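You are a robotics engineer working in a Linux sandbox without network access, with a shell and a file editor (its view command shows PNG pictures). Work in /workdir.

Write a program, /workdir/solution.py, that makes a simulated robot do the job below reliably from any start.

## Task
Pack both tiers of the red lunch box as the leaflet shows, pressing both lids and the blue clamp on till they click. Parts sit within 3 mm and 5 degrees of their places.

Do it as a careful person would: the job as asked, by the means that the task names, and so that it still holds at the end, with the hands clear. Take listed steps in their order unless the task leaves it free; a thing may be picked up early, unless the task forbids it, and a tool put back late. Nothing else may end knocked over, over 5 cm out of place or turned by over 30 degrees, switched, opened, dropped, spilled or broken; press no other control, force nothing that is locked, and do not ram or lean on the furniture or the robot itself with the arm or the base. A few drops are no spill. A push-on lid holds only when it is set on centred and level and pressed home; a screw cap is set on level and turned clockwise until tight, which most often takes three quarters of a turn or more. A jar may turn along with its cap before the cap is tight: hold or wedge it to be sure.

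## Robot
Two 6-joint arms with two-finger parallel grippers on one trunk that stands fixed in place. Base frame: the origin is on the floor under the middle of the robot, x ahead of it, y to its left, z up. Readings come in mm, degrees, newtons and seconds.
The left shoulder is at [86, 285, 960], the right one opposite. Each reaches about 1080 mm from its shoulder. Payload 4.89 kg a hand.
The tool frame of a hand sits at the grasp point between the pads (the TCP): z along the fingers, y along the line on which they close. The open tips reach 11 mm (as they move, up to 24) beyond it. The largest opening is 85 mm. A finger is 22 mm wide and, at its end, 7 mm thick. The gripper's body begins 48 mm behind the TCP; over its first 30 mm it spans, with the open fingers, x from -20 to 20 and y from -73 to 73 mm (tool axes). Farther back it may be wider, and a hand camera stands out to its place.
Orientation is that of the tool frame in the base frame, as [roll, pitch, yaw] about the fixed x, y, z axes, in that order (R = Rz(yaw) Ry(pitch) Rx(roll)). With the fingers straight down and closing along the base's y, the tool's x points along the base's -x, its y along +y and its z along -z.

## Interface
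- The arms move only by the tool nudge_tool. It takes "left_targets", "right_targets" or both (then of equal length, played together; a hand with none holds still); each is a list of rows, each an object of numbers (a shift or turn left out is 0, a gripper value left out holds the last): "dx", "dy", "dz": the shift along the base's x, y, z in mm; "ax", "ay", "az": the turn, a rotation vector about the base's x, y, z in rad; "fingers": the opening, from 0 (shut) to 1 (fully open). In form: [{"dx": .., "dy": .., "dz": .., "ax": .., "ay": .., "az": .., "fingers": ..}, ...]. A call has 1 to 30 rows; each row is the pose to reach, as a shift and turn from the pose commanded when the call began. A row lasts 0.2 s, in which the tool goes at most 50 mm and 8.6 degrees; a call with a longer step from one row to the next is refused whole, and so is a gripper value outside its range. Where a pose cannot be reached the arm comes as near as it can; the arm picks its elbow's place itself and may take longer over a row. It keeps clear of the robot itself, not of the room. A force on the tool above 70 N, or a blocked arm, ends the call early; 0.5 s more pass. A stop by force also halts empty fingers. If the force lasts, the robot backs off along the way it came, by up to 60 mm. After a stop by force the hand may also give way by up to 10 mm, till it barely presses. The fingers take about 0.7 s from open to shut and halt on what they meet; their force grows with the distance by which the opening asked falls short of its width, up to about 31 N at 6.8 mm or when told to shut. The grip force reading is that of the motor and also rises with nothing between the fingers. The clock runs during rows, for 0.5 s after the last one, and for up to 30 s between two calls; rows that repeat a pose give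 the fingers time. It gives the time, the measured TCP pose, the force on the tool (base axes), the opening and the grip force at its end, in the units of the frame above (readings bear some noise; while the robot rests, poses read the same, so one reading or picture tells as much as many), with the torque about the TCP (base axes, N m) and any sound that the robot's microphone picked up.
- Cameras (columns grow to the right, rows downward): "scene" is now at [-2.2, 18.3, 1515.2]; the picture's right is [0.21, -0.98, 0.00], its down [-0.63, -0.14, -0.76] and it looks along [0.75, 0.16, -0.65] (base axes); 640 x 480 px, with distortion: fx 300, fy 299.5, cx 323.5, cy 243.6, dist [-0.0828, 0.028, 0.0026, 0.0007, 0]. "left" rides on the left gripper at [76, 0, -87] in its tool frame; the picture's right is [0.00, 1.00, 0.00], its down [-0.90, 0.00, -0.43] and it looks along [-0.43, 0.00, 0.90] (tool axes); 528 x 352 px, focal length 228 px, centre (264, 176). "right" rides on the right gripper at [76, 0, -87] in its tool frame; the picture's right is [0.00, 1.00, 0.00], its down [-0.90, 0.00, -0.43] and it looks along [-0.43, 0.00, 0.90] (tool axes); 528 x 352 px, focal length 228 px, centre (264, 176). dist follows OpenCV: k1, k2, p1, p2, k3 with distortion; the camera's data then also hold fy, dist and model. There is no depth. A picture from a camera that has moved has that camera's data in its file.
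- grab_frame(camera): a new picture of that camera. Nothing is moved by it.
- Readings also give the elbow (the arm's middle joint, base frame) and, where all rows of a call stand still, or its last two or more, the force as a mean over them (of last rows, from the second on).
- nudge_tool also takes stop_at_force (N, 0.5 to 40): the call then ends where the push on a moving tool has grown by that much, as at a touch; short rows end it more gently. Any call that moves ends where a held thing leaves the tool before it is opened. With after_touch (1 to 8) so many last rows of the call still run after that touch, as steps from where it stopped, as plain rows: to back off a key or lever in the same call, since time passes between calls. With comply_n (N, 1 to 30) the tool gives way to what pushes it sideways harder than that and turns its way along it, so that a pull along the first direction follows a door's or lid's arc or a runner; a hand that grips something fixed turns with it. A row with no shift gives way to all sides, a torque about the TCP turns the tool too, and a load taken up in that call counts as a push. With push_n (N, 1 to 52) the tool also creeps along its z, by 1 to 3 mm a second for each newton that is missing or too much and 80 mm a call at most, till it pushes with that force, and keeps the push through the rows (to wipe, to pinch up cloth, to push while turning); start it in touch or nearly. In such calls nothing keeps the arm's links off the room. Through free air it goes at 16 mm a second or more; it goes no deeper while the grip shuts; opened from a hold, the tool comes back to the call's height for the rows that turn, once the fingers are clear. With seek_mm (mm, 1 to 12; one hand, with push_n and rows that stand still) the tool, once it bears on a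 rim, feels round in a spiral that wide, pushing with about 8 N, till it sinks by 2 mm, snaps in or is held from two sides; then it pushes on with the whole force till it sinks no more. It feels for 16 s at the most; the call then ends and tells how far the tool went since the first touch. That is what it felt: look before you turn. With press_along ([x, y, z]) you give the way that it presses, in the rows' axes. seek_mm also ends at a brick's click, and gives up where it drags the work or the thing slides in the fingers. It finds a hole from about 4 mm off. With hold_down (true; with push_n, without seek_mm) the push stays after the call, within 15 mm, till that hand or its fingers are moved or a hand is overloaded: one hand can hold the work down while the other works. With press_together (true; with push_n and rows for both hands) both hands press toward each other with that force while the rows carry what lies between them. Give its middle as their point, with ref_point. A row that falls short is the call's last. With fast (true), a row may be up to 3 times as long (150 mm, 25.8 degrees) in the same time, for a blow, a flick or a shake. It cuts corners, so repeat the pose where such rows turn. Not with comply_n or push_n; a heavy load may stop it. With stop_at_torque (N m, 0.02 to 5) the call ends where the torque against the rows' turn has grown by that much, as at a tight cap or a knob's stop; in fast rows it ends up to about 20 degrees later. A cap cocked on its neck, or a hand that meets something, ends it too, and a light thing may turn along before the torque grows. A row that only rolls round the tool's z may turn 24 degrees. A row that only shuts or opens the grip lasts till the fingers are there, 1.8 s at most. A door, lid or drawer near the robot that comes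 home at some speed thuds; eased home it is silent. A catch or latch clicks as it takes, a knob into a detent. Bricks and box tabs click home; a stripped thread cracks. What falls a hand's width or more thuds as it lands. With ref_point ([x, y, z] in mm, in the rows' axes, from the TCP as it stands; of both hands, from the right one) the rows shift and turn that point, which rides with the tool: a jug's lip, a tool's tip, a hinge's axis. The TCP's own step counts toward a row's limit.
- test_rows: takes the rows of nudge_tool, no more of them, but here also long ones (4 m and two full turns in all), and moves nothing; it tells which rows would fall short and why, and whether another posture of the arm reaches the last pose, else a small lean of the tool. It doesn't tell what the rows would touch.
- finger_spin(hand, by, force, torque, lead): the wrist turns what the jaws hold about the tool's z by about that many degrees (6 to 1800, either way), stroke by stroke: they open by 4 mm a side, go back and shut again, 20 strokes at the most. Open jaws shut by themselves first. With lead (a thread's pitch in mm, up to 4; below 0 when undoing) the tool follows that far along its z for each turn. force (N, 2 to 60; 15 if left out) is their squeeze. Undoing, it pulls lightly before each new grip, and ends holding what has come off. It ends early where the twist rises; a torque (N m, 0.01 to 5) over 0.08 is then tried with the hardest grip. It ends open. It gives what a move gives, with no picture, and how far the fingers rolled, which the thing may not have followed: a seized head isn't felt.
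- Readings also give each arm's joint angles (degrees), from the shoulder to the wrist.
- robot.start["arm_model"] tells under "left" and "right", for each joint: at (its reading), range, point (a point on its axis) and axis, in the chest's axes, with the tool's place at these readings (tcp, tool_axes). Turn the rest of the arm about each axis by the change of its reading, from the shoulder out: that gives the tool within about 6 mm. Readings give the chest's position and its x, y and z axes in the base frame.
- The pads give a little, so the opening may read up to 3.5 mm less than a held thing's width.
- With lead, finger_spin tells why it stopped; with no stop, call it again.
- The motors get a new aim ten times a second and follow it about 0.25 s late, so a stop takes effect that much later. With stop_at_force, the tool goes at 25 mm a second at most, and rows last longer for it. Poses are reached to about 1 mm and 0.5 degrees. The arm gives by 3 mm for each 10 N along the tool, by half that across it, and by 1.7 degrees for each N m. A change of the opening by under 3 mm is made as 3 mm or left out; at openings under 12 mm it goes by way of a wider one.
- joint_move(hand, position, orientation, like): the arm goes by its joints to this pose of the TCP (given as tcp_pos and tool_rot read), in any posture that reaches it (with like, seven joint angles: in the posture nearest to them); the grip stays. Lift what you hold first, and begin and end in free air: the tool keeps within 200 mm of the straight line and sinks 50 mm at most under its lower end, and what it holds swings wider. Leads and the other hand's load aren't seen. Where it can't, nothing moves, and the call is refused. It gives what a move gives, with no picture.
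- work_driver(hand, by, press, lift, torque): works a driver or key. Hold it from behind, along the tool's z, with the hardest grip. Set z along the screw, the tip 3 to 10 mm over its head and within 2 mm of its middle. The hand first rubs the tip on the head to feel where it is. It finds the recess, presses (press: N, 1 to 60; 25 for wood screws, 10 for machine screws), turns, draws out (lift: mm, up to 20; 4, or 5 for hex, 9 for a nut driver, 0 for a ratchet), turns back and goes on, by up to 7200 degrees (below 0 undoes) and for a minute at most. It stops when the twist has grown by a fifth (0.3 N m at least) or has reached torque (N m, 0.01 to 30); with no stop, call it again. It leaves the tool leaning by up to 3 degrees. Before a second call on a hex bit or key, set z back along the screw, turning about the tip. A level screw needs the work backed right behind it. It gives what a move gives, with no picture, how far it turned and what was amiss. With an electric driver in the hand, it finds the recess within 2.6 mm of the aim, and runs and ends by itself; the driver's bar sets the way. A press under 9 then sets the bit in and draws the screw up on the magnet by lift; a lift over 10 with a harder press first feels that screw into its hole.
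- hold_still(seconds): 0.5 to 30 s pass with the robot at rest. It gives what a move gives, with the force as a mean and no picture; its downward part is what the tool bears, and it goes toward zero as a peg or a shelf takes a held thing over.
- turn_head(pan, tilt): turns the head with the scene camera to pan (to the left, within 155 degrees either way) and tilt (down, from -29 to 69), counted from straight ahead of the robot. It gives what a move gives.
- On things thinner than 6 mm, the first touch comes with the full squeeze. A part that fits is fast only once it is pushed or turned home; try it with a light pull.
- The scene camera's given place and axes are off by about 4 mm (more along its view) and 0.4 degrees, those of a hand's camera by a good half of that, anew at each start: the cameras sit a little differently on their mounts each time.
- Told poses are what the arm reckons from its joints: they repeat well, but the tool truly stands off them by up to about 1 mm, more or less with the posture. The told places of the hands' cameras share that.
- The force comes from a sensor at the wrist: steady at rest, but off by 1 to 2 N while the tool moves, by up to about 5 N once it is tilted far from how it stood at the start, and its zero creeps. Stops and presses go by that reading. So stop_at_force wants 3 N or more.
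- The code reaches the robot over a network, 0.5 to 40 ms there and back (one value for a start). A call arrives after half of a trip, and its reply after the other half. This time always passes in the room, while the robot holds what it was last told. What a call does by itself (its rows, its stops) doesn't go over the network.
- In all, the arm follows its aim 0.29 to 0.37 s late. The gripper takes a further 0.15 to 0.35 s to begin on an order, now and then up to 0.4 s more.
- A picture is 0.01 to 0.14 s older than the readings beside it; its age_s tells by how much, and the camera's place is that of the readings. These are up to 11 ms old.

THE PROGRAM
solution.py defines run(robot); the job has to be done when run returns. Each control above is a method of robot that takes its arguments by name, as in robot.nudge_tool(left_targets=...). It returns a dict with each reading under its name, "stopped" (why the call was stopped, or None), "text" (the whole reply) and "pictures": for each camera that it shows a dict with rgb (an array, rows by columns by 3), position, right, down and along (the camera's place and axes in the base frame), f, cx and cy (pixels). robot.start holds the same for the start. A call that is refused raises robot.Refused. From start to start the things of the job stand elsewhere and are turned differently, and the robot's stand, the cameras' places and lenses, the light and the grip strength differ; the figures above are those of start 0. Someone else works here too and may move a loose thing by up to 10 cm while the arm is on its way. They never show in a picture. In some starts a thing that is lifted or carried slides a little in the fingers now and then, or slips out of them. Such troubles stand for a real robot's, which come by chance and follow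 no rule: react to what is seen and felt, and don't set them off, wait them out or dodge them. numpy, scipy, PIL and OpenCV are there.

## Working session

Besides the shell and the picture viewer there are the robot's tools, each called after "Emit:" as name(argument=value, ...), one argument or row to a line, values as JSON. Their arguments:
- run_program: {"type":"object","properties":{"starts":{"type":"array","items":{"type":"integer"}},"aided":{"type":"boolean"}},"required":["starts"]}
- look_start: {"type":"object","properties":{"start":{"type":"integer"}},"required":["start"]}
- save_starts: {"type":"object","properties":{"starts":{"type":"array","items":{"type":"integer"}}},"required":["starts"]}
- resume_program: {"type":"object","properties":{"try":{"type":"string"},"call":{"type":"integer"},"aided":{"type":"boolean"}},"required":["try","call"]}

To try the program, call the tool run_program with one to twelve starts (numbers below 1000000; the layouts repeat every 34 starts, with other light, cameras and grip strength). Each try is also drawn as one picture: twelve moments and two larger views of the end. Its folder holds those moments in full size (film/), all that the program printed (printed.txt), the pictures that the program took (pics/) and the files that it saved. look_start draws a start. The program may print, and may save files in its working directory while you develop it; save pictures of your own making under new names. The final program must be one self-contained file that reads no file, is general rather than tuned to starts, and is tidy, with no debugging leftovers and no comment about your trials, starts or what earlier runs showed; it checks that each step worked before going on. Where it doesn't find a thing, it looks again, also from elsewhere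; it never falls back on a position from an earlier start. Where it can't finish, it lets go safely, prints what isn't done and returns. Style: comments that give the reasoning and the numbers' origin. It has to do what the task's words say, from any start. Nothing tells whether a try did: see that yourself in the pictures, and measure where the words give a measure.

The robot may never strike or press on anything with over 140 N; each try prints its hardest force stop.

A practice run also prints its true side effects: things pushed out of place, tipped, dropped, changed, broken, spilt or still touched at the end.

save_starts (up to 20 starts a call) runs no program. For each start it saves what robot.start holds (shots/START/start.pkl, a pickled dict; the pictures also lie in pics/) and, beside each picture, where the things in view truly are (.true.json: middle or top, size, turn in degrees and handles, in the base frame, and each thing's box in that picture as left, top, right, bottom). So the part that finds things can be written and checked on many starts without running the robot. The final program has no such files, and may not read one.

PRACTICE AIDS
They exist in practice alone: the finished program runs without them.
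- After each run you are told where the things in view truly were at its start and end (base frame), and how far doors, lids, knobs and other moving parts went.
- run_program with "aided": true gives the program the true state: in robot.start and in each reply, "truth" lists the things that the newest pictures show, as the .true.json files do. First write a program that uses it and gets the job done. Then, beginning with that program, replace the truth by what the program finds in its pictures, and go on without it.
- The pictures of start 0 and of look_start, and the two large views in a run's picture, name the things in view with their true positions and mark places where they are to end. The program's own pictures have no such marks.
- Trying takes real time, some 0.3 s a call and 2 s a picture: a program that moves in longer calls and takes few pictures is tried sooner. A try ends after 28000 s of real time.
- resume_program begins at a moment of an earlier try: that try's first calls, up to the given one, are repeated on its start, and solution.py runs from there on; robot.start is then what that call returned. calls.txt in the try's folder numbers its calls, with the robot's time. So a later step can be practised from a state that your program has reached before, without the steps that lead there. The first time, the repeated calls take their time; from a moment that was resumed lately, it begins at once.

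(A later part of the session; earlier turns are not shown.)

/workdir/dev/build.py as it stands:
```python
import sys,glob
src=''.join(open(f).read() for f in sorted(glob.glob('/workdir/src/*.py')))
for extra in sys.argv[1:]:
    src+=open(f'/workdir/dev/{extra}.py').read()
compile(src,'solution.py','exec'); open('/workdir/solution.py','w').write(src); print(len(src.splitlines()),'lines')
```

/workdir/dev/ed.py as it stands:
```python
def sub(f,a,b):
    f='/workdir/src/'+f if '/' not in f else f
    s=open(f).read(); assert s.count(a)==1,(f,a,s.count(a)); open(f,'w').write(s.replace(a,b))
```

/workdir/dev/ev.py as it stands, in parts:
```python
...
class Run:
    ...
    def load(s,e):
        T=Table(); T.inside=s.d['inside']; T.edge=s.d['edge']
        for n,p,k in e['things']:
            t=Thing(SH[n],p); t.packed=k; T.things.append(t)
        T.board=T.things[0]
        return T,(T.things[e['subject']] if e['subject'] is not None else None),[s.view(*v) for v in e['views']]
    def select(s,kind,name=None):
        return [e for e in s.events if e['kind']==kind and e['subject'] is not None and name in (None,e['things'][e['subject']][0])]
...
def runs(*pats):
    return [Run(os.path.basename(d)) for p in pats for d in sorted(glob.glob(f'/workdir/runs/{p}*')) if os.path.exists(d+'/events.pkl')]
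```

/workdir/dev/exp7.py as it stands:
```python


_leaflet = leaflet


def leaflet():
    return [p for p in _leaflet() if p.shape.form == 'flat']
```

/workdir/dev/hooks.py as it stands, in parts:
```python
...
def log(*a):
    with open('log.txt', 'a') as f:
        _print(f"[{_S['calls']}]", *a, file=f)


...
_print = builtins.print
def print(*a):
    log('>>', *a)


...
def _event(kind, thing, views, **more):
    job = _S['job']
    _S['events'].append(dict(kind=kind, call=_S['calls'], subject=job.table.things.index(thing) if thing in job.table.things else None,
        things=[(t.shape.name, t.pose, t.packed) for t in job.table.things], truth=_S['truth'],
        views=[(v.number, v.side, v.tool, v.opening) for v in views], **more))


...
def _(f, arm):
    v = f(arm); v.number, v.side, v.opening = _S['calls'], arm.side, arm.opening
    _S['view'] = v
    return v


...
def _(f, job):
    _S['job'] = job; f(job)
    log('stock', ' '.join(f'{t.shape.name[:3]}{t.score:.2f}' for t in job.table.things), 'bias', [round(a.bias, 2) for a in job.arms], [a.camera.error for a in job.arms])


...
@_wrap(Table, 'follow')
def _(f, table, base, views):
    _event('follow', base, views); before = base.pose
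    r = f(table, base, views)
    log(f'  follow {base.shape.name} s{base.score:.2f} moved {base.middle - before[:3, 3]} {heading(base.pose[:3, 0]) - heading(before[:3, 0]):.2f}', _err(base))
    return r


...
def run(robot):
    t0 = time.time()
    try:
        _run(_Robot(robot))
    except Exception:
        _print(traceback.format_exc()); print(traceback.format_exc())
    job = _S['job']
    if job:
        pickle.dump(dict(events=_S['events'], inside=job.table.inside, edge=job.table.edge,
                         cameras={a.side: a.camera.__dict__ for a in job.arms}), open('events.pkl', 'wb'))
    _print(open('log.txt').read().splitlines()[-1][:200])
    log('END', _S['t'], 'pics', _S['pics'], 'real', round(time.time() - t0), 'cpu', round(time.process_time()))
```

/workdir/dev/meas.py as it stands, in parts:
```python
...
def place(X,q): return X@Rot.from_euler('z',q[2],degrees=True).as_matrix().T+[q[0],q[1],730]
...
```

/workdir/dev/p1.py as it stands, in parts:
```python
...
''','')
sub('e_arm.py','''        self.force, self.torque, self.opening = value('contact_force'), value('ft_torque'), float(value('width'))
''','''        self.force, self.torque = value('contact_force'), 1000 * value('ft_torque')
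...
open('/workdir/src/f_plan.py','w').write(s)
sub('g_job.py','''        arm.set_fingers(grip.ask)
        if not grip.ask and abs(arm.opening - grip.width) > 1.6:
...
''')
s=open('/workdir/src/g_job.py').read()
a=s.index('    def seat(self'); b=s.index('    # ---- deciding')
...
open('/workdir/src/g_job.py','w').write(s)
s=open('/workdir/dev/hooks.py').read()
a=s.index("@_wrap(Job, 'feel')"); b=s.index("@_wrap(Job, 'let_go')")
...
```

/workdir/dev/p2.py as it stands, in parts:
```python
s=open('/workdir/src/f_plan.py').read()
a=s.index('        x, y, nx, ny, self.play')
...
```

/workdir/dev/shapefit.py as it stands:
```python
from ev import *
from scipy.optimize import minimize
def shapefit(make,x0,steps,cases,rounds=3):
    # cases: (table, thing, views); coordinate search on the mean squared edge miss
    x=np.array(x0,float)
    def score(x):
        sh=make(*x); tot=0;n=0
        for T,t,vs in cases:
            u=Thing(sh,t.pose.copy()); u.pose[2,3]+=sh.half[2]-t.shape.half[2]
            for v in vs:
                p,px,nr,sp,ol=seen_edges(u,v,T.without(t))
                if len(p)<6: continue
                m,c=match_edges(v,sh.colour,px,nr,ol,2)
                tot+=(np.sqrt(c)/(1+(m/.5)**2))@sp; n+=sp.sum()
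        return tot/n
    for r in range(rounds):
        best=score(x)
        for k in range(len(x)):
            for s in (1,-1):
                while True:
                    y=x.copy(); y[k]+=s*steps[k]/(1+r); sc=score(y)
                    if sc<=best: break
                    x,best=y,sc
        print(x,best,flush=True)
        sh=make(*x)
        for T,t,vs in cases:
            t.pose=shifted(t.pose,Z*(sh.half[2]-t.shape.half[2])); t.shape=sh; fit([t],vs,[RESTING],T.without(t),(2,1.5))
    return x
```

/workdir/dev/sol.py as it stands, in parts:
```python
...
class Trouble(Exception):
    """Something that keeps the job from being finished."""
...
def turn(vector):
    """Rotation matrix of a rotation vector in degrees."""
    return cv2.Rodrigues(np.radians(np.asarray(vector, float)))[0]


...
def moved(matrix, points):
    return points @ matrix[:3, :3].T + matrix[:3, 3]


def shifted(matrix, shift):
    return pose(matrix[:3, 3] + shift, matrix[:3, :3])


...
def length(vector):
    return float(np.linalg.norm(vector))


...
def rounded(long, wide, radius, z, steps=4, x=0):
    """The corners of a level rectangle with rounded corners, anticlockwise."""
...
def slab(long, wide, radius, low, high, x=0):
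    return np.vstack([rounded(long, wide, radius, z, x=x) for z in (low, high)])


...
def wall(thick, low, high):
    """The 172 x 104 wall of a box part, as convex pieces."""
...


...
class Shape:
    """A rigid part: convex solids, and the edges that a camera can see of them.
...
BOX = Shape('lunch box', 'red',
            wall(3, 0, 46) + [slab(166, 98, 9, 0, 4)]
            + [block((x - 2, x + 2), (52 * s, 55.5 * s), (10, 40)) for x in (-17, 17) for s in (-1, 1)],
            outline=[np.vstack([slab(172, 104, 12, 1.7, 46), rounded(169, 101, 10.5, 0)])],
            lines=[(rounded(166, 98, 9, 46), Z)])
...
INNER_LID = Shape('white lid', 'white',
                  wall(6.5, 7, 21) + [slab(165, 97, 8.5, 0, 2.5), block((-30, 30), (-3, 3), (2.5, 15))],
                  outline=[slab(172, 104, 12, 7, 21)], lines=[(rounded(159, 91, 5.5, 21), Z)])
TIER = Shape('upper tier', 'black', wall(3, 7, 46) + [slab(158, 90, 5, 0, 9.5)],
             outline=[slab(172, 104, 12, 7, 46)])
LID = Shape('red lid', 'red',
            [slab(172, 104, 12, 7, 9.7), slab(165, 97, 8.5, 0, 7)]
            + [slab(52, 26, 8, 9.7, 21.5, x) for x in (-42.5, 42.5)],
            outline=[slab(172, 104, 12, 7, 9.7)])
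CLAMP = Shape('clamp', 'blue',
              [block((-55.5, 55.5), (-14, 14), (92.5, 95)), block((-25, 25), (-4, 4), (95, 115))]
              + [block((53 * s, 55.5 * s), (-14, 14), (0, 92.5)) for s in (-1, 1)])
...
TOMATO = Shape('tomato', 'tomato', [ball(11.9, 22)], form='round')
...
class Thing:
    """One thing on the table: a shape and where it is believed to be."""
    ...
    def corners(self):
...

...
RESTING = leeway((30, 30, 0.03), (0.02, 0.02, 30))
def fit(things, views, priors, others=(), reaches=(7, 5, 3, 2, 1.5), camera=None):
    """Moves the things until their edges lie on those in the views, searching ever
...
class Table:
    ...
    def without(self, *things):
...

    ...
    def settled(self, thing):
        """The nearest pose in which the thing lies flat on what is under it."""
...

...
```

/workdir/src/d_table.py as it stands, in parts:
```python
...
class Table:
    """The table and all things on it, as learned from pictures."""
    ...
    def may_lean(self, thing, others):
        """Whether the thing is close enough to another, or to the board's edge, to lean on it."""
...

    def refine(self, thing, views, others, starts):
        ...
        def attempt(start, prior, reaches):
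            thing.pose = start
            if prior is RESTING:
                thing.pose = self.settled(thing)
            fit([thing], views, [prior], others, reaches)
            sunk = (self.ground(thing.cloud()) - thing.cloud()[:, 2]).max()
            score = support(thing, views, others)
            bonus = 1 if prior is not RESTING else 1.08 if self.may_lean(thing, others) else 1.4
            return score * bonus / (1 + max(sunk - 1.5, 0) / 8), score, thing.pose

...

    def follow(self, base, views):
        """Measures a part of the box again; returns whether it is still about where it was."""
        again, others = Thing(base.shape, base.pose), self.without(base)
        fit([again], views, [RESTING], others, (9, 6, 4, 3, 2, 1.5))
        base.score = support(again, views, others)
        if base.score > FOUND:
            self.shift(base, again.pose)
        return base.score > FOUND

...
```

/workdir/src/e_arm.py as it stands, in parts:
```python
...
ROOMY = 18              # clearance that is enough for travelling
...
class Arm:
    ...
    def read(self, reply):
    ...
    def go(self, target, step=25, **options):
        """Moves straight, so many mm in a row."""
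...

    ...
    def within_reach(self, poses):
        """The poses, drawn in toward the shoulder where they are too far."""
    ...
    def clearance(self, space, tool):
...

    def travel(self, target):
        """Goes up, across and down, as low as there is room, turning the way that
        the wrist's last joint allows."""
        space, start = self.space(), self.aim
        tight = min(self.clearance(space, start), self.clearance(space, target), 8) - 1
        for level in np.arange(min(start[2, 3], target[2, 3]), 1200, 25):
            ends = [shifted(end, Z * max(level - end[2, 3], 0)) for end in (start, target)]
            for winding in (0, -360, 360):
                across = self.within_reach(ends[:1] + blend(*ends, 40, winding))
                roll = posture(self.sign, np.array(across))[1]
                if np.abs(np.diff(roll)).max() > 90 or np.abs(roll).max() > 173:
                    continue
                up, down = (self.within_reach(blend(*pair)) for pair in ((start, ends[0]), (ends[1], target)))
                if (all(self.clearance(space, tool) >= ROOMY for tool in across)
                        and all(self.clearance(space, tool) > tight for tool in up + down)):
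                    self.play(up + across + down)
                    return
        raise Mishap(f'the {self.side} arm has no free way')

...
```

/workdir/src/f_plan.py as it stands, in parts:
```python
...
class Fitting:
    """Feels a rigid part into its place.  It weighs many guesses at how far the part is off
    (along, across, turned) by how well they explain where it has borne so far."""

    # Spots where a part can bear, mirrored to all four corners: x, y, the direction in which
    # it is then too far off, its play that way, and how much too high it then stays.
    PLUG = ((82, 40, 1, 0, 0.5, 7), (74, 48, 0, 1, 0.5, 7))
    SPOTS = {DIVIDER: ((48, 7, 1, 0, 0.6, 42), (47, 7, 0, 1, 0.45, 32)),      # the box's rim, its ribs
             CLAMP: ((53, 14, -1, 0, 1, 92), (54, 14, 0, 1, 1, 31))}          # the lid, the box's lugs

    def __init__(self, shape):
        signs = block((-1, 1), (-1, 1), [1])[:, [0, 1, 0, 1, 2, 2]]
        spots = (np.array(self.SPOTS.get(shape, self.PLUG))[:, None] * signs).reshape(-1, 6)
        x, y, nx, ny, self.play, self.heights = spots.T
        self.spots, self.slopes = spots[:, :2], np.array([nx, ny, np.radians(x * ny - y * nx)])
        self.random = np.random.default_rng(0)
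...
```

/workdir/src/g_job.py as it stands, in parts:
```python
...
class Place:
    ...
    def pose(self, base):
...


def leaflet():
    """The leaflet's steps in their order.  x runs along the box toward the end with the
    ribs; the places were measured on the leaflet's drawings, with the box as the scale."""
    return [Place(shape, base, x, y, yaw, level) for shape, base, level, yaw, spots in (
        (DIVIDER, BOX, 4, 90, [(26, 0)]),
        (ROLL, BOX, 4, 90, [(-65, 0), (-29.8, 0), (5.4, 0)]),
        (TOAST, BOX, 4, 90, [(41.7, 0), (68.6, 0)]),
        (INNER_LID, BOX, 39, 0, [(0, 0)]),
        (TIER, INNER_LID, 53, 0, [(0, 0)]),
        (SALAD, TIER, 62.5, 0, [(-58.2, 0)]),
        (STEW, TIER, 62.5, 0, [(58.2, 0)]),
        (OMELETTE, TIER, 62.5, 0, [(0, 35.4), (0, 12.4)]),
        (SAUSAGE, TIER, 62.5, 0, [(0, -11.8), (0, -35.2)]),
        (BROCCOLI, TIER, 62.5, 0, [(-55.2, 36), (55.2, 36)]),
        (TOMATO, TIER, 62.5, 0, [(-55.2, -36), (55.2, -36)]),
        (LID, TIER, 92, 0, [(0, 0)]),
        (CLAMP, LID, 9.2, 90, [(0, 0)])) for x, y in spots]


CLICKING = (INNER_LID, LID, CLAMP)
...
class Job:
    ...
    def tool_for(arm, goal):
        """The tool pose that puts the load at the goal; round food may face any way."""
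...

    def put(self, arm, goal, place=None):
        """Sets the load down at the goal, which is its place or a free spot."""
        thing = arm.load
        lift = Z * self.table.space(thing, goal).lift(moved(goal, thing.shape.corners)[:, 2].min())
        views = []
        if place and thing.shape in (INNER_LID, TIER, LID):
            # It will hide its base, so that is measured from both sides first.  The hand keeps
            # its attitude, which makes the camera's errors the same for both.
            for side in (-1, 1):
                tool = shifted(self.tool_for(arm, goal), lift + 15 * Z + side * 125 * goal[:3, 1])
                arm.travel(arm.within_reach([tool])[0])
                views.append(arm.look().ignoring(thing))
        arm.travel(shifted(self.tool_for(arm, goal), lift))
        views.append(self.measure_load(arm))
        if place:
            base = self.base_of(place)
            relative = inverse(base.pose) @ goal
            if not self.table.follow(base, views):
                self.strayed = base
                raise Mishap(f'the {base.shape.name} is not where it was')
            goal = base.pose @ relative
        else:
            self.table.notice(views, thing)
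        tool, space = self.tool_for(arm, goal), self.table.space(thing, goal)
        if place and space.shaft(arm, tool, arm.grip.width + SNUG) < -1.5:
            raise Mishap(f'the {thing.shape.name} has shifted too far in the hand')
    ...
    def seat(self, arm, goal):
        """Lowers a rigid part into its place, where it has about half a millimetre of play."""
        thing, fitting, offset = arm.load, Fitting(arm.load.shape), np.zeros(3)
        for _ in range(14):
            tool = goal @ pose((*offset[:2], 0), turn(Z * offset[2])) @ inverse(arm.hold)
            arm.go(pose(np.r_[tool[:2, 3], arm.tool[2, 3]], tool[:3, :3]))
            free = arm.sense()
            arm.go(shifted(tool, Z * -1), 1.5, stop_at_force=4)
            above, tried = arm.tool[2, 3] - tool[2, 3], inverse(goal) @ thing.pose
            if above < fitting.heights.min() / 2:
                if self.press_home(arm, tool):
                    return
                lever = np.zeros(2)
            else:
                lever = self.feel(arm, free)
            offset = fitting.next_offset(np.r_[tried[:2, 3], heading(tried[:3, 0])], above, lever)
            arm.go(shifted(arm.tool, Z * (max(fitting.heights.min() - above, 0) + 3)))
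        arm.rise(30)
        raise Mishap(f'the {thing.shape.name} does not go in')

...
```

View /workdir/runs/019_start39/film.png

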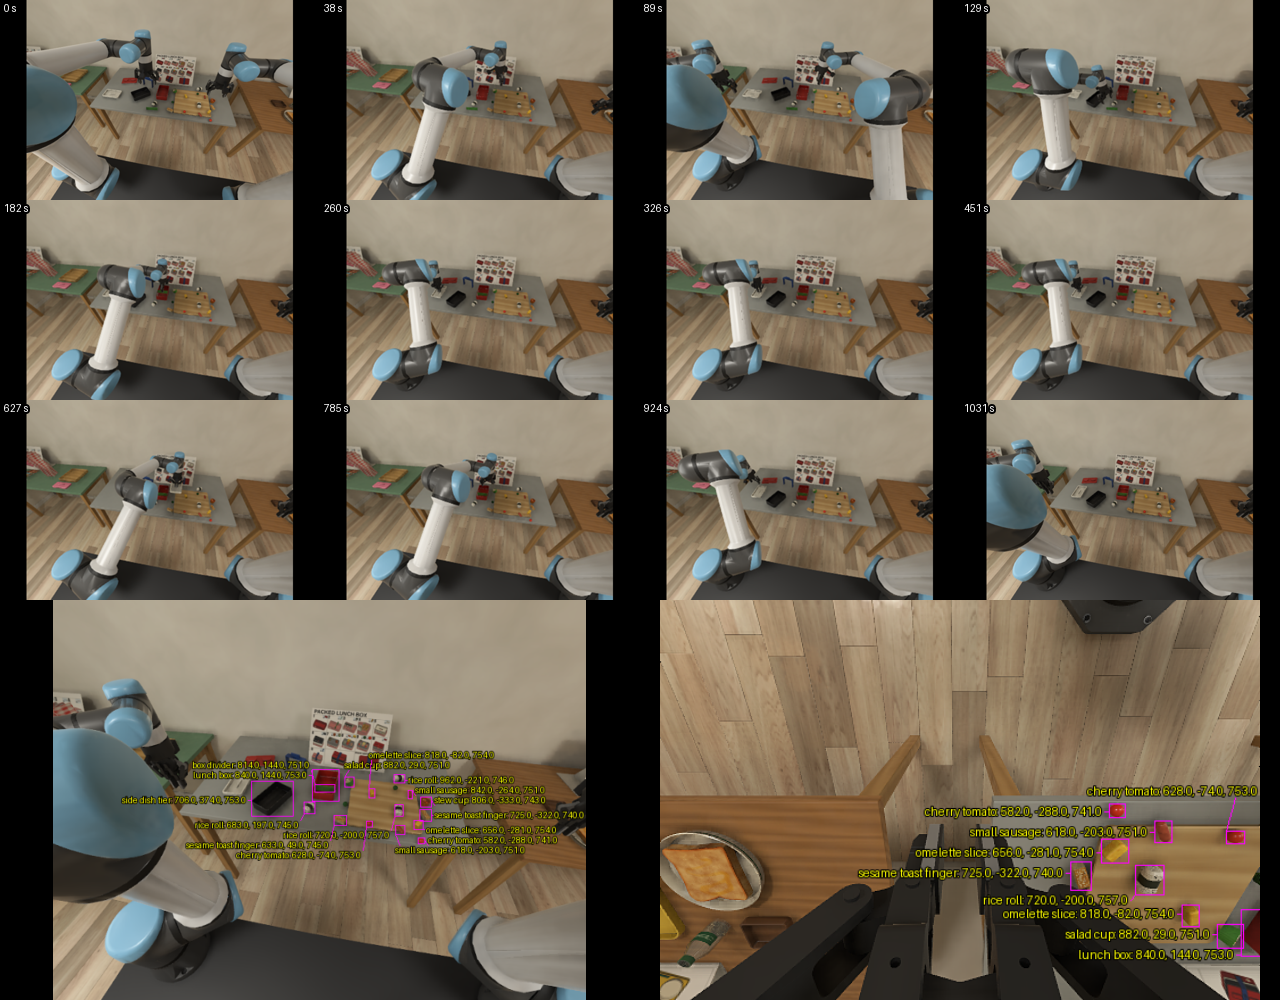

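```bash
cd /workdir/dev; cat > e10.py <<'E'
from shapefit import *
R=runs('019')
def cases(name):
    out=[]
    for r in R:
        for e in r.select('locate',name)[:1]:
            T,t,vs=r.load(e); t.pose=T.settled(t); fit([t],vs,[RESTING],T.without(t),(4,3,2,1.5)); out.append((T,t,vs))
    return out
def tier(L,W,r,z0,z1):
    return Shape('upper tier','black',wall(3,7,z1)+[slab(158,90,5,0,9.5)],outline=[slab(L,W,r,z0,z1)])
print('tier'); shapefit(tier,[172,104,12,7,46],[.5,.5,1,1,.5],cases('upper tier'),2)
def tier2(L,W,r,z0,z1,t):
    return Shape('upper tier','black',wall(3,7,z1)+[slab(158,90,5,0,9.5)],outline=[slab(L,W,r,z0,z1)],lines=[(rounded(L-2*t,W-2*t,r-t,z1),Z)])
print('tier2'); shapefit(tier2,[172,104,12,7,46,3],[.5,.5,1,1,.5,.4],cases('upper tier'),2)
def white(L,W,r,z0,z1,t):
    return Shape('white lid','white',wall(6.5,7,z1)+[slab(165,97,8.5,0,2.5)],outline=[slab(L,W,r,z0,z1)],lines=[(rounded(L-2*t,W-2*t,r-t,z1),Z)])
print('white'); shapefit(white,[172,104,12,7,21,6.5],[.5,.5,1,1,.5,.4],cases('white lid'),2)
def red(L,W,r,z0,z1):
    return Shape('red lid','red',[slab(172,104,12,7,9.7),slab(165,97,8.5,0,7)]+[slab(52,26,8,9.7,21.5,x) for x in (-42.5,42.5)],outline=[slab(L,W,r,z0,z1)])
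print('red'); shapefit(red,[172,104,12,7,9.7],[.5,.5,1,.6,.4],cases('red lid'),2)
E
time python e10.py
```

```text
tier
[172.  103.5  12.    7.   45. ] 0.5297041011410939
[172.   103.5   12.     7.    44.75] 0.5383705537122733
tier2
[172.  104.   12.    7.   45.5   3. ] 0.4906146068979364
[172.  104.   12.    7.5  45.5   3. ] 0.522584054085182
white
[172.5 104.   12.    7.   21.    6.5] 0.7599290488233382
[172.5  104.25  12.     7.    21.     6.7 ] 0.7980516305153761
red
[171.5 104.   12.    7.    9.3] 0.7387501535400901
[172.  104.   12.    7.3   9.1] 0.7697947228435393
real	0m14.791s
user	0m14.842s
sys	0m0.144s
```

```bash
cd /workdir/dev; cat > p3.py <<'E'
from ed import sub
s=open('/workdir/src/g_job.py').read()
s=s.replace('(INNER_LID, BOX, 39,','(INNER_LID, BOX, 41,').replace('(TIER, INNER_LID, 53,','(TIER, INNER_LID, 55,').replace('TIER, 62.5,','TIER, 64.5,').replace('(LID, TIER, 92,','(LID, TIER, 96,').replace('(CLAMP, LID, 9.2,','(CLAMP, LID, 13.2,')
open('/workdir/src/g_job.py','w').write(s)
sub('g_job.py','''                tool = shifted(self.tool_for(arm, goal), lift + 15 * Z + side * 125 * goal[:3, 1])
                arm.travel(arm.within_reach([tool])[0])
''','''                arm.travel(arm.clear_above(shifted(self.tool_for(arm, goal), lift + 15 * Z + side * 110 * goal[:3, 1])))
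''')
sub('g_job.py','self.table.follow(base, views):','self.table.follow(base, views, thing):')
sub('d_table.py','''    def follow(self, base, views):''','''    def follow(self, base, views, *ignored):''')
sub('d_table.py','''Thing(base.shape, base.pose), self.without(base)''','''Thing(base.shape, base.pose), self.without(base, *ignored)''')
sub('e_arm.py','''    def travel(self, target):''','''    def clear_above(self, tool):
        """The lowest pose over this one that is within reach and has room all round."""
        space = self.space()
        poses = self.within_reach([shifted(tool, Z * height) for height in range(0, 200, 10)])
        return next((tool for tool in poses if self.clearance(space, tool) >= ROOMY), poses[-1])

    def travel(self, target):''')
sub('d_table.py','''            bonus = 1 if prior is not RESTING else 1.08 if self.may_lean(thing, others) else 1.4
''','''            if prior is RESTING:
                bonus = 1.08 if self.may_lean(thing, others) else 1.4
            else:       # nothing here is thin enough to prop a part up by less than 3 mm
                bonus = 1 if np.abs(thing.corners() - moved(self.settled(thing), thing.shape.corners))[:, 2].max() > 3 else 0.7
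''')
sub('f_plan.py','''    PLUG = ((82, 40, 1, 0, 0.5, 7), (74, 48, 0, 1, 0.5, 7))
    SPOTS = {''','''    PLUG = ((82, 40, 1, 0, 1, 6), (74, 48, 0, 1, 1, 6))
    SPOTS = {''')
sub('g_job.py','''            if above < fitting.heights.min() / 2:
''','''            if above < 0.6 * fitting.heights.min():
''')
E
python p3.py; cat >> exp7.py <<'E'


_press = Job.press_home


def _more(arm, tool):
    r = _press(arm, tool)
    if r and arm.load.shape in CLICKING:
        out = []
        while arm.force[2] < 36 and arm.aim[2, 3] > tool[2, 3] - 18:
            arm.go(shifted(arm.aim, Z * -3), pressing=True); out.append(f'{arm.tool[2, 3] - tool[2, 3]:.1f}/{arm.force[2]:.0f}N/{length(arm.torque[:2]) / 1000:.1f}')
        arm.go(shifted(arm.aim, Z * (arm.tool[2, 3] - arm.aim[2, 3])))
        log('  more', ' '.join(out))
    return r


Job.press_home = staticmethod(_more)
_work = Job.work_on


def _limited(job, place):
    if place.tries > 2: raise Trouble('enough')
    return _work(job, place)


Job.work_on = _limited
E
python build.py hooks exp7; python - <<'E'
import sys; sys.path.insert(0,'/workdir/dev')
from data import *
t=Thing(TOMATO,pose((0,0,741),turn([20,0,0])))
T=Table(); print(T.settled(t))
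E
```

```text
2251 lines
[[  1.           0.           0.           0.        ]
 [  0.           1.           0.           0.        ]
 [  0.           0.           1.         740.78589751]
 [  0.           0.           0.           1.        ]]
```

Emit:
run_program(
  starts=[34,36,39,40],
  aided=true,
)

```text
start 34: the program ran to its end; ended at 162 s after 73 calls; force stops 0; side effects: bx divider is still touched; picture: runs/020_start34/film.png
truly, at the start (base frame, mm): lunch box middle [755.0, 228.0, 753.0], turned -175.0 degrees; box divider middle [579.0, 204.0, 747.0], turned -176.0 degrees; side dish tier middle [723.0, 380.0, 753.0], turned -1.0 degrees; rice roll middle [730.0, -286.0, 745.0], turned -9.0 degrees; rice roll middle [951.0, 115.0, 745.0], turned 38.0 degrees; rice roll middle [885.0, -261.0, 745.0], turned 135.0 degrees; sesame toast finger middle [689.0, 107.0, 746.0], turned 60.0 degrees; sesame toast finger middle [732.0, -66.0, 752.0], turned -127.0 degrees; salad cup middle [916.0, 242.0, 743.0], turned -135.0 degrees; stew cup middle [675.0, 9.0, 755.0], turned -78.0 degrees; omelette slice middle [880.0, 139.0, 740.0], turned 11.0 degrees; omelette slice middle [587.0, -143.0, 742.0], turned 82.0 degrees; small sausage middle [854.0, -108.0, 751.0], turned 169.0 degrees; small sausage middle [987.0, -218.0, 739.0], turned 43.0 degrees; cherry tomato middle [593.0, -211.0, 741.0], turned -22.0 degrees; cherry tomato middle [710.0, -169.0, 753.0], turned -171.0 degrees
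truly, at the end (base frame, mm): lunch box middle [755.0, 228.0, 753.0], turned -175.0 degrees; box divider middle [728.0, 227.0, 804.0], turned 5.0 degrees; side dish tier middle [723.0, 380.0, 753.0], turned -1.0 degrees; rice roll middle [730.0, -286.0, 745.0], turned -9.0 degrees; rice roll middle [951.0, 115.0, 745.0], turned 38.0 degrees; rice roll middle [885.0, -261.0, 745.0], turned 135.0 degrees; sesame toast finger middle [689.0, 107.0, 746.0], turned 60.0 degrees; sesame toast finger middle [732.0, -66.0, 752.0], turned -127.0 degrees; salad cup middle [916.0, 242.0, 743.0], turned -135.0 degrees; stew cup middle [675.0, 9.0, 755.0], turned -78.0 degrees; omelette slice middle [880.0, 139.0, 740.0], turned 11.0 degrees; omelette slice middle [587.0, -143.0, 742.0], turned 82.0 degrees; small sausage middle [854.0, -108.0, 751.0], turned 169.0 degrees; small sausage middle [987.0, -218.0, 739.0], turned 43.0 degrees; cherry tomato middle [593.0, -211.0, 741.0], turned -22.0 degrees; cherry tomato middle [710.0, -169.0, 753.0], turned -171.0 degrees
Traceback (most recent call last):
  File "solution.py", line 2210, in run
    _run(_Robot(robot))
    ~~~~^^^^^^^^^^^^^^^
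  File "solution.py", line 2017, in run
    job.pack()
    ~~~~~~~~^^
  File "solution.py", line 2010, in pack
    self.attempt(self.work_on, place)
    ~~~~~~~~~~~~^^^^^^^^^^^^^^^^^^^^^
  File "solution.py", line 1957, in attempt
    return step(*arguments)
  File "solution.py", line 2248, in _limited
    return _work(job, place)
  File "solution.py", line 1989, in work_on
    self.carry(thing, move, place if arrives else None)
    ~~~~~~~~~~^^^^^^^^^^^^^^^^^^^^^^^^^^^^^^^^^^^^^^^^^
  File "solution.py", line 2090, in <lambda>
    h = lambda *a, **k: g(f, *a, **k)
                        ~^^^^^^^^^^^^
  File "solution.py", line 2132, in _
    return f(job, thing, move, place)
  File "solution.py", line 1902, in carry
    self.put(move.arm, move.goal, place)
    ~~~~~~~~^^^^^^^^^^^^^^^^^^^^^^^^^^^^
  File "solution.py", line 1808, in put
    if not self.table.follow(base, views, thing):
           ~~~~~~~~~~~~~~~~~^^^^^^^^^^^^^^^^^^^^
  File "solution.py", line 2090, in <lambda>
    h = lambda *a, **k: g(f, *a, **k)
                        ~^^^^^^^^^^^^
TypeError: _() takes 4 positional arguments but 5 were given

start 36: the program ran to its end; ended at 152 s after 70 calls; force stops 0; side effects: bx divider is still touched; picture: runs/020_start36/film.png
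truly, at the start (base frame, mm): lunch box middle [774.0, 193.0, 753.0], turned -95.0 degrees; box divider middle [678.0, 362.0, 747.0], turned 21.0 degrees; side dish tier middle [803.0, 396.0, 753.0], turned 106.0 degrees; rice roll middle [921.0, 187.0, 745.0], turned -88.0 degrees; rice roll middle [799.0, 28.0, 757.0], turned 56.0 degrees; rice roll middle [702.0, -288.0, 745.0], turned -31.0 degrees; sesame toast finger middle [778.0, -300.0, 740.0], turned 108.0 degrees; sesame toast finger middle [630.0, -125.0, 752.0], turned 51.0 degrees; salad cup middle [656.0, 166.0, 743.0], turned -108.0 degrees; stew cup middle [929.0, -152.0, 751.0], turned 129.0 degrees; omelette slice middle [597.0, 97.0, 742.0], turned -9.0 degrees; omelette slice middle [964.0, 268.0, 742.0], turned 86.0 degrees; small sausage middle [905.0, 25.0, 751.0], turned -68.0 degrees; small sausage middle [596.0, -253.0, 739.0], turned 89.0 degrees; cherry tomato middle [595.0, -182.0, 741.0], turned -66.0 degrees; cherry tomato middle [871.0, -225.0, 753.0], turned 82.0 degrees
truly, at the end (base frame, mm): lunch box middle [774.0, 193.0, 753.0], turned -95.0 degrees; box divider middle [771.0, 167.0, 806.0], turned -95.0 degrees; side dish tier middle [803.0, 396.0, 753.0], turned 106.0 degrees; rice roll middle [799.0, 28.0, 757.0], turned 56.0 degrees; rice roll middle [702.0, -288.0, 745.0], turned -31.0 degrees; sesame toast finger middle [778.0, -300.0, 740.0], turned 108.0 degrees; sesame toast finger middle [630.0, -125.0, 752.0], turned 51.0 degrees; salad cup middle [656.0, 166.0, 743.0], turned -108.0 degrees; stew cup middle [929.0, -152.0, 751.0], turned 129.0 degrees; omelette slice middle [597.0, 97.0, 742.0], turned -9.0 degrees; small sausage middle [905.0, 25.0,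 751.0], turned -68.0 degrees; small sausage middle [596.0, -253.0, 739.0], turned 89.0 degrees; cherry tomato middle [595.0, -182.0, 741.0], turned -66.0 degrees; cherry tomato middle [871.0, -225.0, 753.0], turned 82.0 degrees; broccoli floret middle [679.0, -201.0, 754.0], turned -48.0 degrees; broccoli floret middle [811.0, -228.0, 754.0], turned 23.0 degrees
Traceback (most recent call last):
  File "solution.py", line 2210, in run
    _run(_Robot(robot))
    ~~~~^^^^^^^^^^^^^^^
  File "solution.py", line 2017, in run
    job.pack()
    ~~~~~~~~^^
  File "solution.py", line 2010, in pack
    self.attempt(self.work_on, place)
    ~~~~~~~~~~~~^^^^^^^^^^^^^^^^^^^^^
  File "solution.py", line 1957, in attempt
    return step(*arguments)
  File "solution.py", line 2248, in _limited
    return _work(job, place)
  File "solution.py", line 1989, in work_on
    self.carry(thing, move, place if arrives else None)
    ~~~~~~~~~~^^^^^^^^^^^^^^^^^^^^^^^^^^^^^^^^^^^^^^^^^
  File "solution.py", line 2090, in <lambda>
    h = lambda *a, **k: g(f, *a, **k)
                        ~^^^^^^^^^^^^
  File "solution.py", line 2132, in _
    return f(job, thing, move, place)
  File "solution.py", line 1902, in carry
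    self.put(move.arm, move.goal, place)
    ~~~~~~~~^^^^^^^^^^^^^^^^^^^^^^^^^^^^
  File "solution.py", line 1808, in put
    if not self.table.follow(base, views, thing):
           ~~~~~~~~~~~~~~~~~^^^^^^^^^^^^^^^^^^^^
  File "solution.py", line 2090, in <lambda>
    h = lambda *a, **k: g(f, *a, **k)
                        ~^^^^^^^^^^^^
TypeError: _() takes 4 positional arguments but 5 were given

start 39: the program ran to its end; ended at 158 s after 72 calls; force stops 0; side effects: bx divider is still touched; picture: runs/020_start39/film.png
truly, at the start (base frame, mm): lunch box middle [839.0, 143.0, 753.0], turned 179.0 degrees; box divider middle [620.0, 205.0, 747.0], turned -174.0 degrees; side dish tier middle [783.0, 353.0, 753.0], turned 129.0 degrees; rice roll middle [683.0, 197.0, 745.0], turned -114.0 degrees; rice roll middle [962.0, -221.0, 746.0], turned 24.0 degrees; rice roll middle [720.0, -200.0, 757.0], turned -92.0 degrees; sesame toast finger middle [633.0, 49.0, 745.0], turned -26.0 degrees; sesame toast finger middle [725.0, -322.0, 740.0], turned -67.0 degrees; salad cup middle [882.0, 29.0, 751.0], turned 170.0 degrees; stew cup middle [806.0, -333.0, 743.0], turned 1.0 degrees; omelette slice middle [818.0, -82.0, 754.0], turned 20.0 degrees; omelette slice middle [656.0, -281.0, 754.0], turned 144.0 degrees; small sausage middle [618.0, -203.0, 751.0], turned -147.0 degrees; small sausage middle [842.0, -264.0, 751.0], turned 0.0 degrees; cherry tomato middle [582.0, -288.0, 741.0], turned 37.0 degrees; cherry tomato middle [628.0, -74.0, 753.0], turned 16.0 degrees
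truly, at the end (base frame, mm): lunch box middle [839.0, 143.0, 753.0], turned 179.0 degrees; box divider middle [812.0, 143.0, 805.0], turned -1.0 degrees; side dish tier middle [783.0, 353.0, 753.0], turned 129.0 degrees; rice roll middle [683.0, 197.0, 745.0], turned -114.0 degrees; rice roll middle [962.0, -221.0, 746.0], turned 24.0 degrees; rice roll middle [720.0, -200.0, 757.0], turned -92.0 degrees; sesame toast finger middle [633.0, 49.0, 745.0], turned -26.0 degrees; sesame toast finger middle [725.0, -322.0, 740.0], turned -67.0 degrees; salad cup middle [882.0, 29.0, 751.0], turned 170.0 degrees; stew cup middle [806.0, -333.0, 743.0], turned 1.0 degrees; omelette slice middle [818.0, -82.0, 754.0], turned 20.0 degrees; omelette slice middle [656.0, -281.0, 754.0], turned 144.0 degrees; small sausage middle [618.0, -203.0, 751.0], turned -147.0 degrees; small sausage middle [842.0, -264.0, 751.0], turned 0.0 degrees; cherry tomato middle [582.0, -288.0, 741.0], turned 37.0 degrees; cherry tomato middle [628.0, -74.0, 753.0], turned 16.0 degrees
Traceback (most recent call last):
  File "solution.py", line 2210, in run
    _run(_Robot(robot))
    ~~~~^^^^^^^^^^^^^^^
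  File "solution.py", line 2017, in run
    job.pack()
    ~~~~~~~~^^
  File "solution.py", line 2010, in pack
    self.attempt(self.work_on, place)
    ~~~~~~~~~~~~^^^^^^^^^^^^^^^^^^^^^
  File "solution.py", line 1957, in attempt
    return step(*arguments)
  File "solution.py", line 2248, in _limited
    return _work(job, place)
  File "solution.py", line 1989, in work_on
    self.carry(thing, move, place if arrives else None)
    ~~~~~~~~~~^^^^^^^^^^^^^^^^^^^^^^^^^^^^^^^^^^^^^^^^^
  File "solution.py", line 2090, in <lambda>
    h = lambda *a, **k: g(f, *a, **k)
                        ~^^^^^^^^^^^^
  File "solution.py", line 2132, in _
    return f(job, thing, move, place)
  File "solution.py", line 1902, in carry
    self.put(move.arm, move.goal, place)
    ~~~~~~~~^^^^^^^^^^^^^^^^^^^^^^^^^^^^
  File "solution.py", line 1808, in put
    if not self.table.follow(base, views, thing):
           ~~~~~~~~~~~~~~~~~^^^^^^^^^^^^^^^^^^^^
  File "solution.py", line 2090, in <lambda>
    h = lambda *a, **k: g(f, *a, **k)
                        ~^^^^^^^^^^^^
TypeError: _() takes 4 positional arguments but 5 were given

start 40: the program ran to its end; ended at 153 s after 70 calls; force stops 0; side effects: bx divider is still touched; picture: runs/020_start40/film.png
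truly, at the start (base frame, mm): lunch box middle [758.0, 34.0, 753.0], turned -96.0 degrees; box divider middle [759.0, 321.0, 747.0], turned 43.0 degrees; side dish tier middle [771.0, 197.0, 753.0], turned 1.0 degrees; rice roll middle [886.0, 16.0, 745.0], turned -40.0 degrees; rice roll middle [699.0, -316.0, 757.0], turned 107.0 degrees; rice roll middle [868.0, -66.0, 752.0], turned 159.0 degrees; sesame toast finger middle [633.0, -41.0, 740.0], turned -62.0 degrees; sesame toast finger middle [601.0, -408.0, 741.0], turned -149.0 degrees; salad cup middle [646.0, -123.0, 755.0], turned 15.0 degrees; stew cup middle [784.0, -386.0, 755.0], turned -36.0 degrees; omelette slice middle [596.0, -216.0, 742.0], turned 64.0 degrees; omelette slice middle [627.0, 155.0, 742.0], turned 105.0 degrees; small sausage middle [857.0, -442.0, 739.0], turned -29.0 degrees; small sausage middle [970.0, -275.0, 739.0], turned -92.0 degrees; cherry tomato middle [973.0, -123.0, 741.0], turned -72.0 degrees; cherry tomato middle [900.0, -383.0, 753.0], turned -93.0 degrees
truly, at the end (base frame, mm): lunch box middle [758.0, 34.0, 753.0], turned -96.0 degrees; box divider middle [755.0, 9.0, 805.0], turned 84.0 degrees; side dish tier middle [771.0, 197.0, 753.0], turned 1.0 degrees; rice roll middle [886.0, 16.0, 745.0], turned -40.0 degrees; rice roll middle [699.0, -316.0, 757.0], turned 107.0 degrees; rice roll middle [868.0, -66.0, 752.0], turned 159.0 degrees; sesame toast finger middle [633.0, -41.0, 740.0], turned -62.0 degrees; sesame toast finger middle [601.0, -408.0, 741.0], turned -149.0 degrees; salad cup middle [646.0, -123.0, 755.0], turned 15.0 degrees; stew cup middle [784.0, -386.0, 755.0], turned -36.0 degrees; omelette slice middle [596.0, -216.0,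 742.0], turned 64.0 degrees; omelette slice middle [627.0, 155.0, 742.0], turned 105.0 degrees; small sausage middle [857.0, -442.0, 739.0], turned -29.0 degrees; small sausage middle [970.0, -275.0, 739.0], turned -92.0 degrees; cherry tomato middle [973.0, -123.0, 741.0], turned -72.0 degrees; cherry tomato middle [900.0, -383.0, 753.0], turned -93.0 degrees
Traceback (most recent call last):
  File "solution.py", line 2210, in run
    _run(_Robot(robot))
    ~~~~^^^^^^^^^^^^^^^
  File "solution.py", line 2017, in run
    job.pack()
    ~~~~~~~~^^
  File "solution.py", line 2010, in pack
    self.attempt(self.work_on, place)
    ~~~~~~~~~~~~^^^^^^^^^^^^^^^^^^^^^
  File "solution.py", line 1957, in attempt
    return step(*arguments)
  File "solution.py", line 2248, in _limited
    return _work(job, place)
  File "solution.py", line 1989, in work_on
    self.carry(thing, move, place if arrives else None)
    ~~~~~~~~~~^^^^^^^^^^^^^^^^^^^^^^^^^^^^^^^^^^^^^^^^^
  File "solution.py", line 2090, in <lambda>
    h = lambda *a, **k: g(f, *a, **k)
                        ~^^^^^^^^^^^^
  File "solution.py", line 2132, in _
    return f(job, thing, move, place)
  File "solution.py", line 1902, in carry
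    self.put(move.arm, move.goal, place)
    ~~~~~~~~^^^^^^^^^^^^^^^^^^^^^^^^^^^^
  File "solution.py", line 1808, in put
    if not self.table.follow(base, views, thing):
           ~~~~~~~~~~~~~~~~~^^^^^^^^^^^^^^^^^^^^
  File "solution.py", line 2090, in <lambda>
    h = lambda *a, **k: g(f, *a, **k)
                        ~^^^^^^^^^^^^
TypeError: _() takes 4 positional arguments but 5 were given
```

```bash
cd /workdir/dev; python - <<'E'
from ed import sub
h='/workdir/dev/hooks.py'
sub(h,'''def _(f, table, base, views):
    _event('follow', base, views); before = base.pose
    r = f(table, base, views)''','''def _(f, table, base, views, *ignored):
    _event('follow', base, views); before = base.pose
    r = f(table, base, views, *ignored)''')
sub(h,"_print(traceback.format_exc()); print(traceback.format_exc())","print(traceback.format_exc().strip())")
E
python build.py hooks exp7; python -m pyflakes /workdir/solution.py 2>&1 | head
```

```text
2251 lines
python3.13: No module named pyflakes
```

Emit:
run_program(
  starts=[34,39,40],
  aided=true,
)

```text
start 34: the program ran to its end; ended at 197 s after 92 calls; force stops 0; side effects: none; picture: runs/021_start34/film.png
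truly, at the start (base frame, mm): lunch box middle [755.0, 228.0, 753.0], turned -175.0 degrees; box divider middle [579.0, 204.0, 747.0], turned -176.0 degrees; side dish tier middle [723.0, 380.0, 753.0], turned -1.0 degrees; rice roll middle [730.0, -286.0, 745.0], turned -9.0 degrees; rice roll middle [951.0, 115.0, 745.0], turned 38.0 degrees; rice roll middle [885.0, -261.0, 745.0], turned 135.0 degrees; sesame toast finger middle [689.0, 107.0, 746.0], turned 60.0 degrees; sesame toast finger middle [732.0, -66.0, 752.0], turned -127.0 degrees; salad cup middle [916.0, 242.0, 743.0], turned -135.0 degrees; stew cup middle [675.0, 9.0, 755.0], turned -78.0 degrees; omelette slice middle [880.0, 139.0, 740.0], turned 11.0 degrees; omelette slice middle [587.0, -143.0, 742.0], turned 82.0 degrees; small sausage middle [854.0, -108.0, 751.0], turned 169.0 degrees; small sausage middle [987.0, -218.0, 739.0], turned 43.0 degrees; cherry tomato middle [593.0, -211.0, 741.0], turned -22.0 degrees; cherry tomato middle [710.0, -169.0, 753.0], turned -171.0 degrees
truly, at the end (base frame, mm): lunch box middle [755.0, 228.0, 753.0], turned -175.0 degrees; box divider middle [587.0, 204.0, 747.0], turned 177.0 degrees; side dish tier middle [723.0, 380.0, 753.0], turned -1.0 degrees; rice roll middle [730.0, -286.0, 745.0], turned -9.0 degrees; rice roll middle [951.0, 115.0, 745.0], turned 38.0 degrees; rice roll middle [885.0, -261.0, 745.0], turned 135.0 degrees; sesame toast finger middle [689.0, 107.0, 746.0], turned 60.0 degrees; sesame toast finger middle [732.0, -66.0, 752.0], turned -127.0 degrees; salad cup middle [916.0, 242.0, 743.0], turned -135.0 degrees; stew cup middle [675.0, 9.0, 755.0], turned -78.0 degrees; omelette slice middle [880.0, 139.0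, 740.0], turned 11.0 degrees; omelette slice middle [587.0, -143.0, 742.0], turned 82.0 degrees; small sausage middle [854.0, -108.0, 751.0], turned 169.0 degrees; small sausage middle [987.0, -218.0, 739.0], turned 43.0 degrees; cherry tomato middle [593.0, -211.0, 741.0], turned -22.0 degrees; cherry tomato middle [710.0, -169.0, 753.0], turned -171.0 degrees
[91] >> Stopping: enough. Not done: divider, white lid, upper tier, red lid, clamp

start 39: the program ran to its end; ended at 512 s after 306 calls; force stops 0; side effects: none; picture: runs/021_start39/film.png
truly, at the start (base frame, mm): lunch box middle [839.0, 143.0, 753.0], turned 179.0 degrees; box divider middle [620.0, 205.0, 747.0], turned -174.0 degrees; side dish tier middle [783.0, 353.0, 753.0], turned 129.0 degrees; rice roll middle [683.0, 197.0, 745.0], turned -114.0 degrees; rice roll middle [962.0, -221.0, 746.0], turned 24.0 degrees; rice roll middle [720.0, -200.0, 757.0], turned -92.0 degrees; sesame toast finger middle [633.0, 49.0, 745.0], turned -26.0 degrees; sesame toast finger middle [725.0, -322.0, 740.0], turned -67.0 degrees; salad cup middle [882.0, 29.0, 751.0], turned 170.0 degrees; stew cup middle [806.0, -333.0, 743.0], turned 1.0 degrees; omelette slice middle [818.0, -82.0, 754.0], turned 20.0 degrees; omelette slice middle [656.0, -281.0, 754.0], turned 144.0 degrees; small sausage middle [618.0, -203.0, 751.0], turned -147.0 degrees; small sausage middle [842.0, -264.0, 751.0], turned 0.0 degrees; cherry tomato middle [582.0, -288.0, 741.0], turned 37.0 degrees; cherry tomato middle [628.0, -74.0, 753.0], turned 16.0 degrees
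truly, at the end (base frame, mm): lunch box middle [840.0, 145.0, 753.0], turned 179.0 degrees; side dish tier middle [839.0, 145.0, 808.0], turned 179.0 degrees; rice roll middle [683.0, 197.0, 745.0], turned -114.0 degrees; rice roll middle [962.0, -221.0, 746.0], turned 24.0 degrees; rice roll middle [720.0, -200.0, 757.0], turned -92.0 degrees; sesame toast finger middle [633.0, 49.0, 745.0], turned -26.0 degrees; sesame toast finger middle [725.0, -322.0, 740.0], turned -67.0 degrees; salad cup middle [882.0, 29.0, 751.0], turned 170.0 degrees; stew cup middle [806.0, -333.0, 743.0], turned 1.0 degrees; omelette slice middle [818.0, -82.0, 754.0], turned 20.0 degrees; omelette slice middle [656.0, -281.0, 754.0], turned 144.0 degrees; small sausage middle [618.0, -203.0, 751.0], turned -147.0 degrees; small sausage middle [842.0, -264.0, 751.0], turned 0.0 degrees; cherry tomato middle [582.0, -288.0, 741.0], turned 37.0 degrees; cherry tomato middle [628.0, -74.0, 753.0], turned 16.0 degrees; broccoli floret middle [733.0, 36.0, 742.0], turned 21.0 degrees
[305] >> The lunch box is packed and closed.

start 40: the program ran to its end; ended at 711 s after 456 calls; force stops 0; side effects: none; picture: runs/021_start40/film.png
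truly, at the start (base frame, mm): lunch box middle [758.0, 34.0, 753.0], turned -96.0 degrees; box divider middle [759.0, 321.0, 747.0], turned 43.0 degrees; side dish tier middle [771.0, 197.0, 753.0], turned 1.0 degrees; rice roll middle [886.0, 16.0, 745.0], turned -40.0 degrees; rice roll middle [699.0, -316.0, 757.0], turned 107.0 degrees; rice roll middle [868.0, -66.0, 752.0], turned 159.0 degrees; sesame toast finger middle [633.0, -41.0, 740.0], turned -62.0 degrees; sesame toast finger middle [601.0, -408.0, 741.0], turned -149.0 degrees; salad cup middle [646.0, -123.0, 755.0], turned 15.0 degrees; stew cup middle [784.0, -386.0, 755.0], turned -36.0 degrees; omelette slice middle [596.0, -216.0, 742.0], turned 64.0 degrees; omelette slice middle [627.0, 155.0, 742.0], turned 105.0 degrees; small sausage middle [857.0, -442.0, 739.0], turned -29.0 degrees; small sausage middle [970.0, -275.0, 739.0], turned -92.0 degrees; cherry tomato middle [973.0, -123.0, 741.0], turned -72.0 degrees; cherry tomato middle [900.0, -383.0, 753.0], turned -93.0 degrees
truly, at the end (base frame, mm): lunch box middle [759.0, 34.0, 753.0], turned -99.0 degrees; side dish tier middle [758.0, 34.0, 808.0], turned -99.0 degrees; rice roll middle [886.0, 16.0, 745.0], turned -40.0 degrees; rice roll middle [699.0, -316.0, 757.0], turned 107.0 degrees; rice roll middle [868.0, -66.0, 752.0], turned 159.0 degrees; sesame toast finger middle [633.0, -41.0, 740.0], turned -62.0 degrees; sesame toast finger middle [601.0, -408.0, 741.0], turned -149.0 degrees; salad cup middle [646.0, -123.0, 755.0], turned 15.0 degrees; stew cup middle [784.0, -386.0, 755.0], turned -36.0 degrees; omelette slice middle [596.0, -216.0, 742.0], turned 64.0 degrees; omelette slice middle [627.0, 155.0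, 742.0], turned 105.0 degrees; small sausage middle [857.0, -442.0, 739.0], turned -29.0 degrees; small sausage middle [970.0, -275.0, 739.0], turned -92.0 degrees; cherry tomato middle [973.0, -123.0, 741.0], turned -72.0 degrees; cherry tomato middle [900.0, -383.0, 753.0], turned -93.0 degrees; broccoli floret middle [848.0, -133.0, 754.0], turned 155.0 degrees
[455] >> The lunch box is packed and closed.
```

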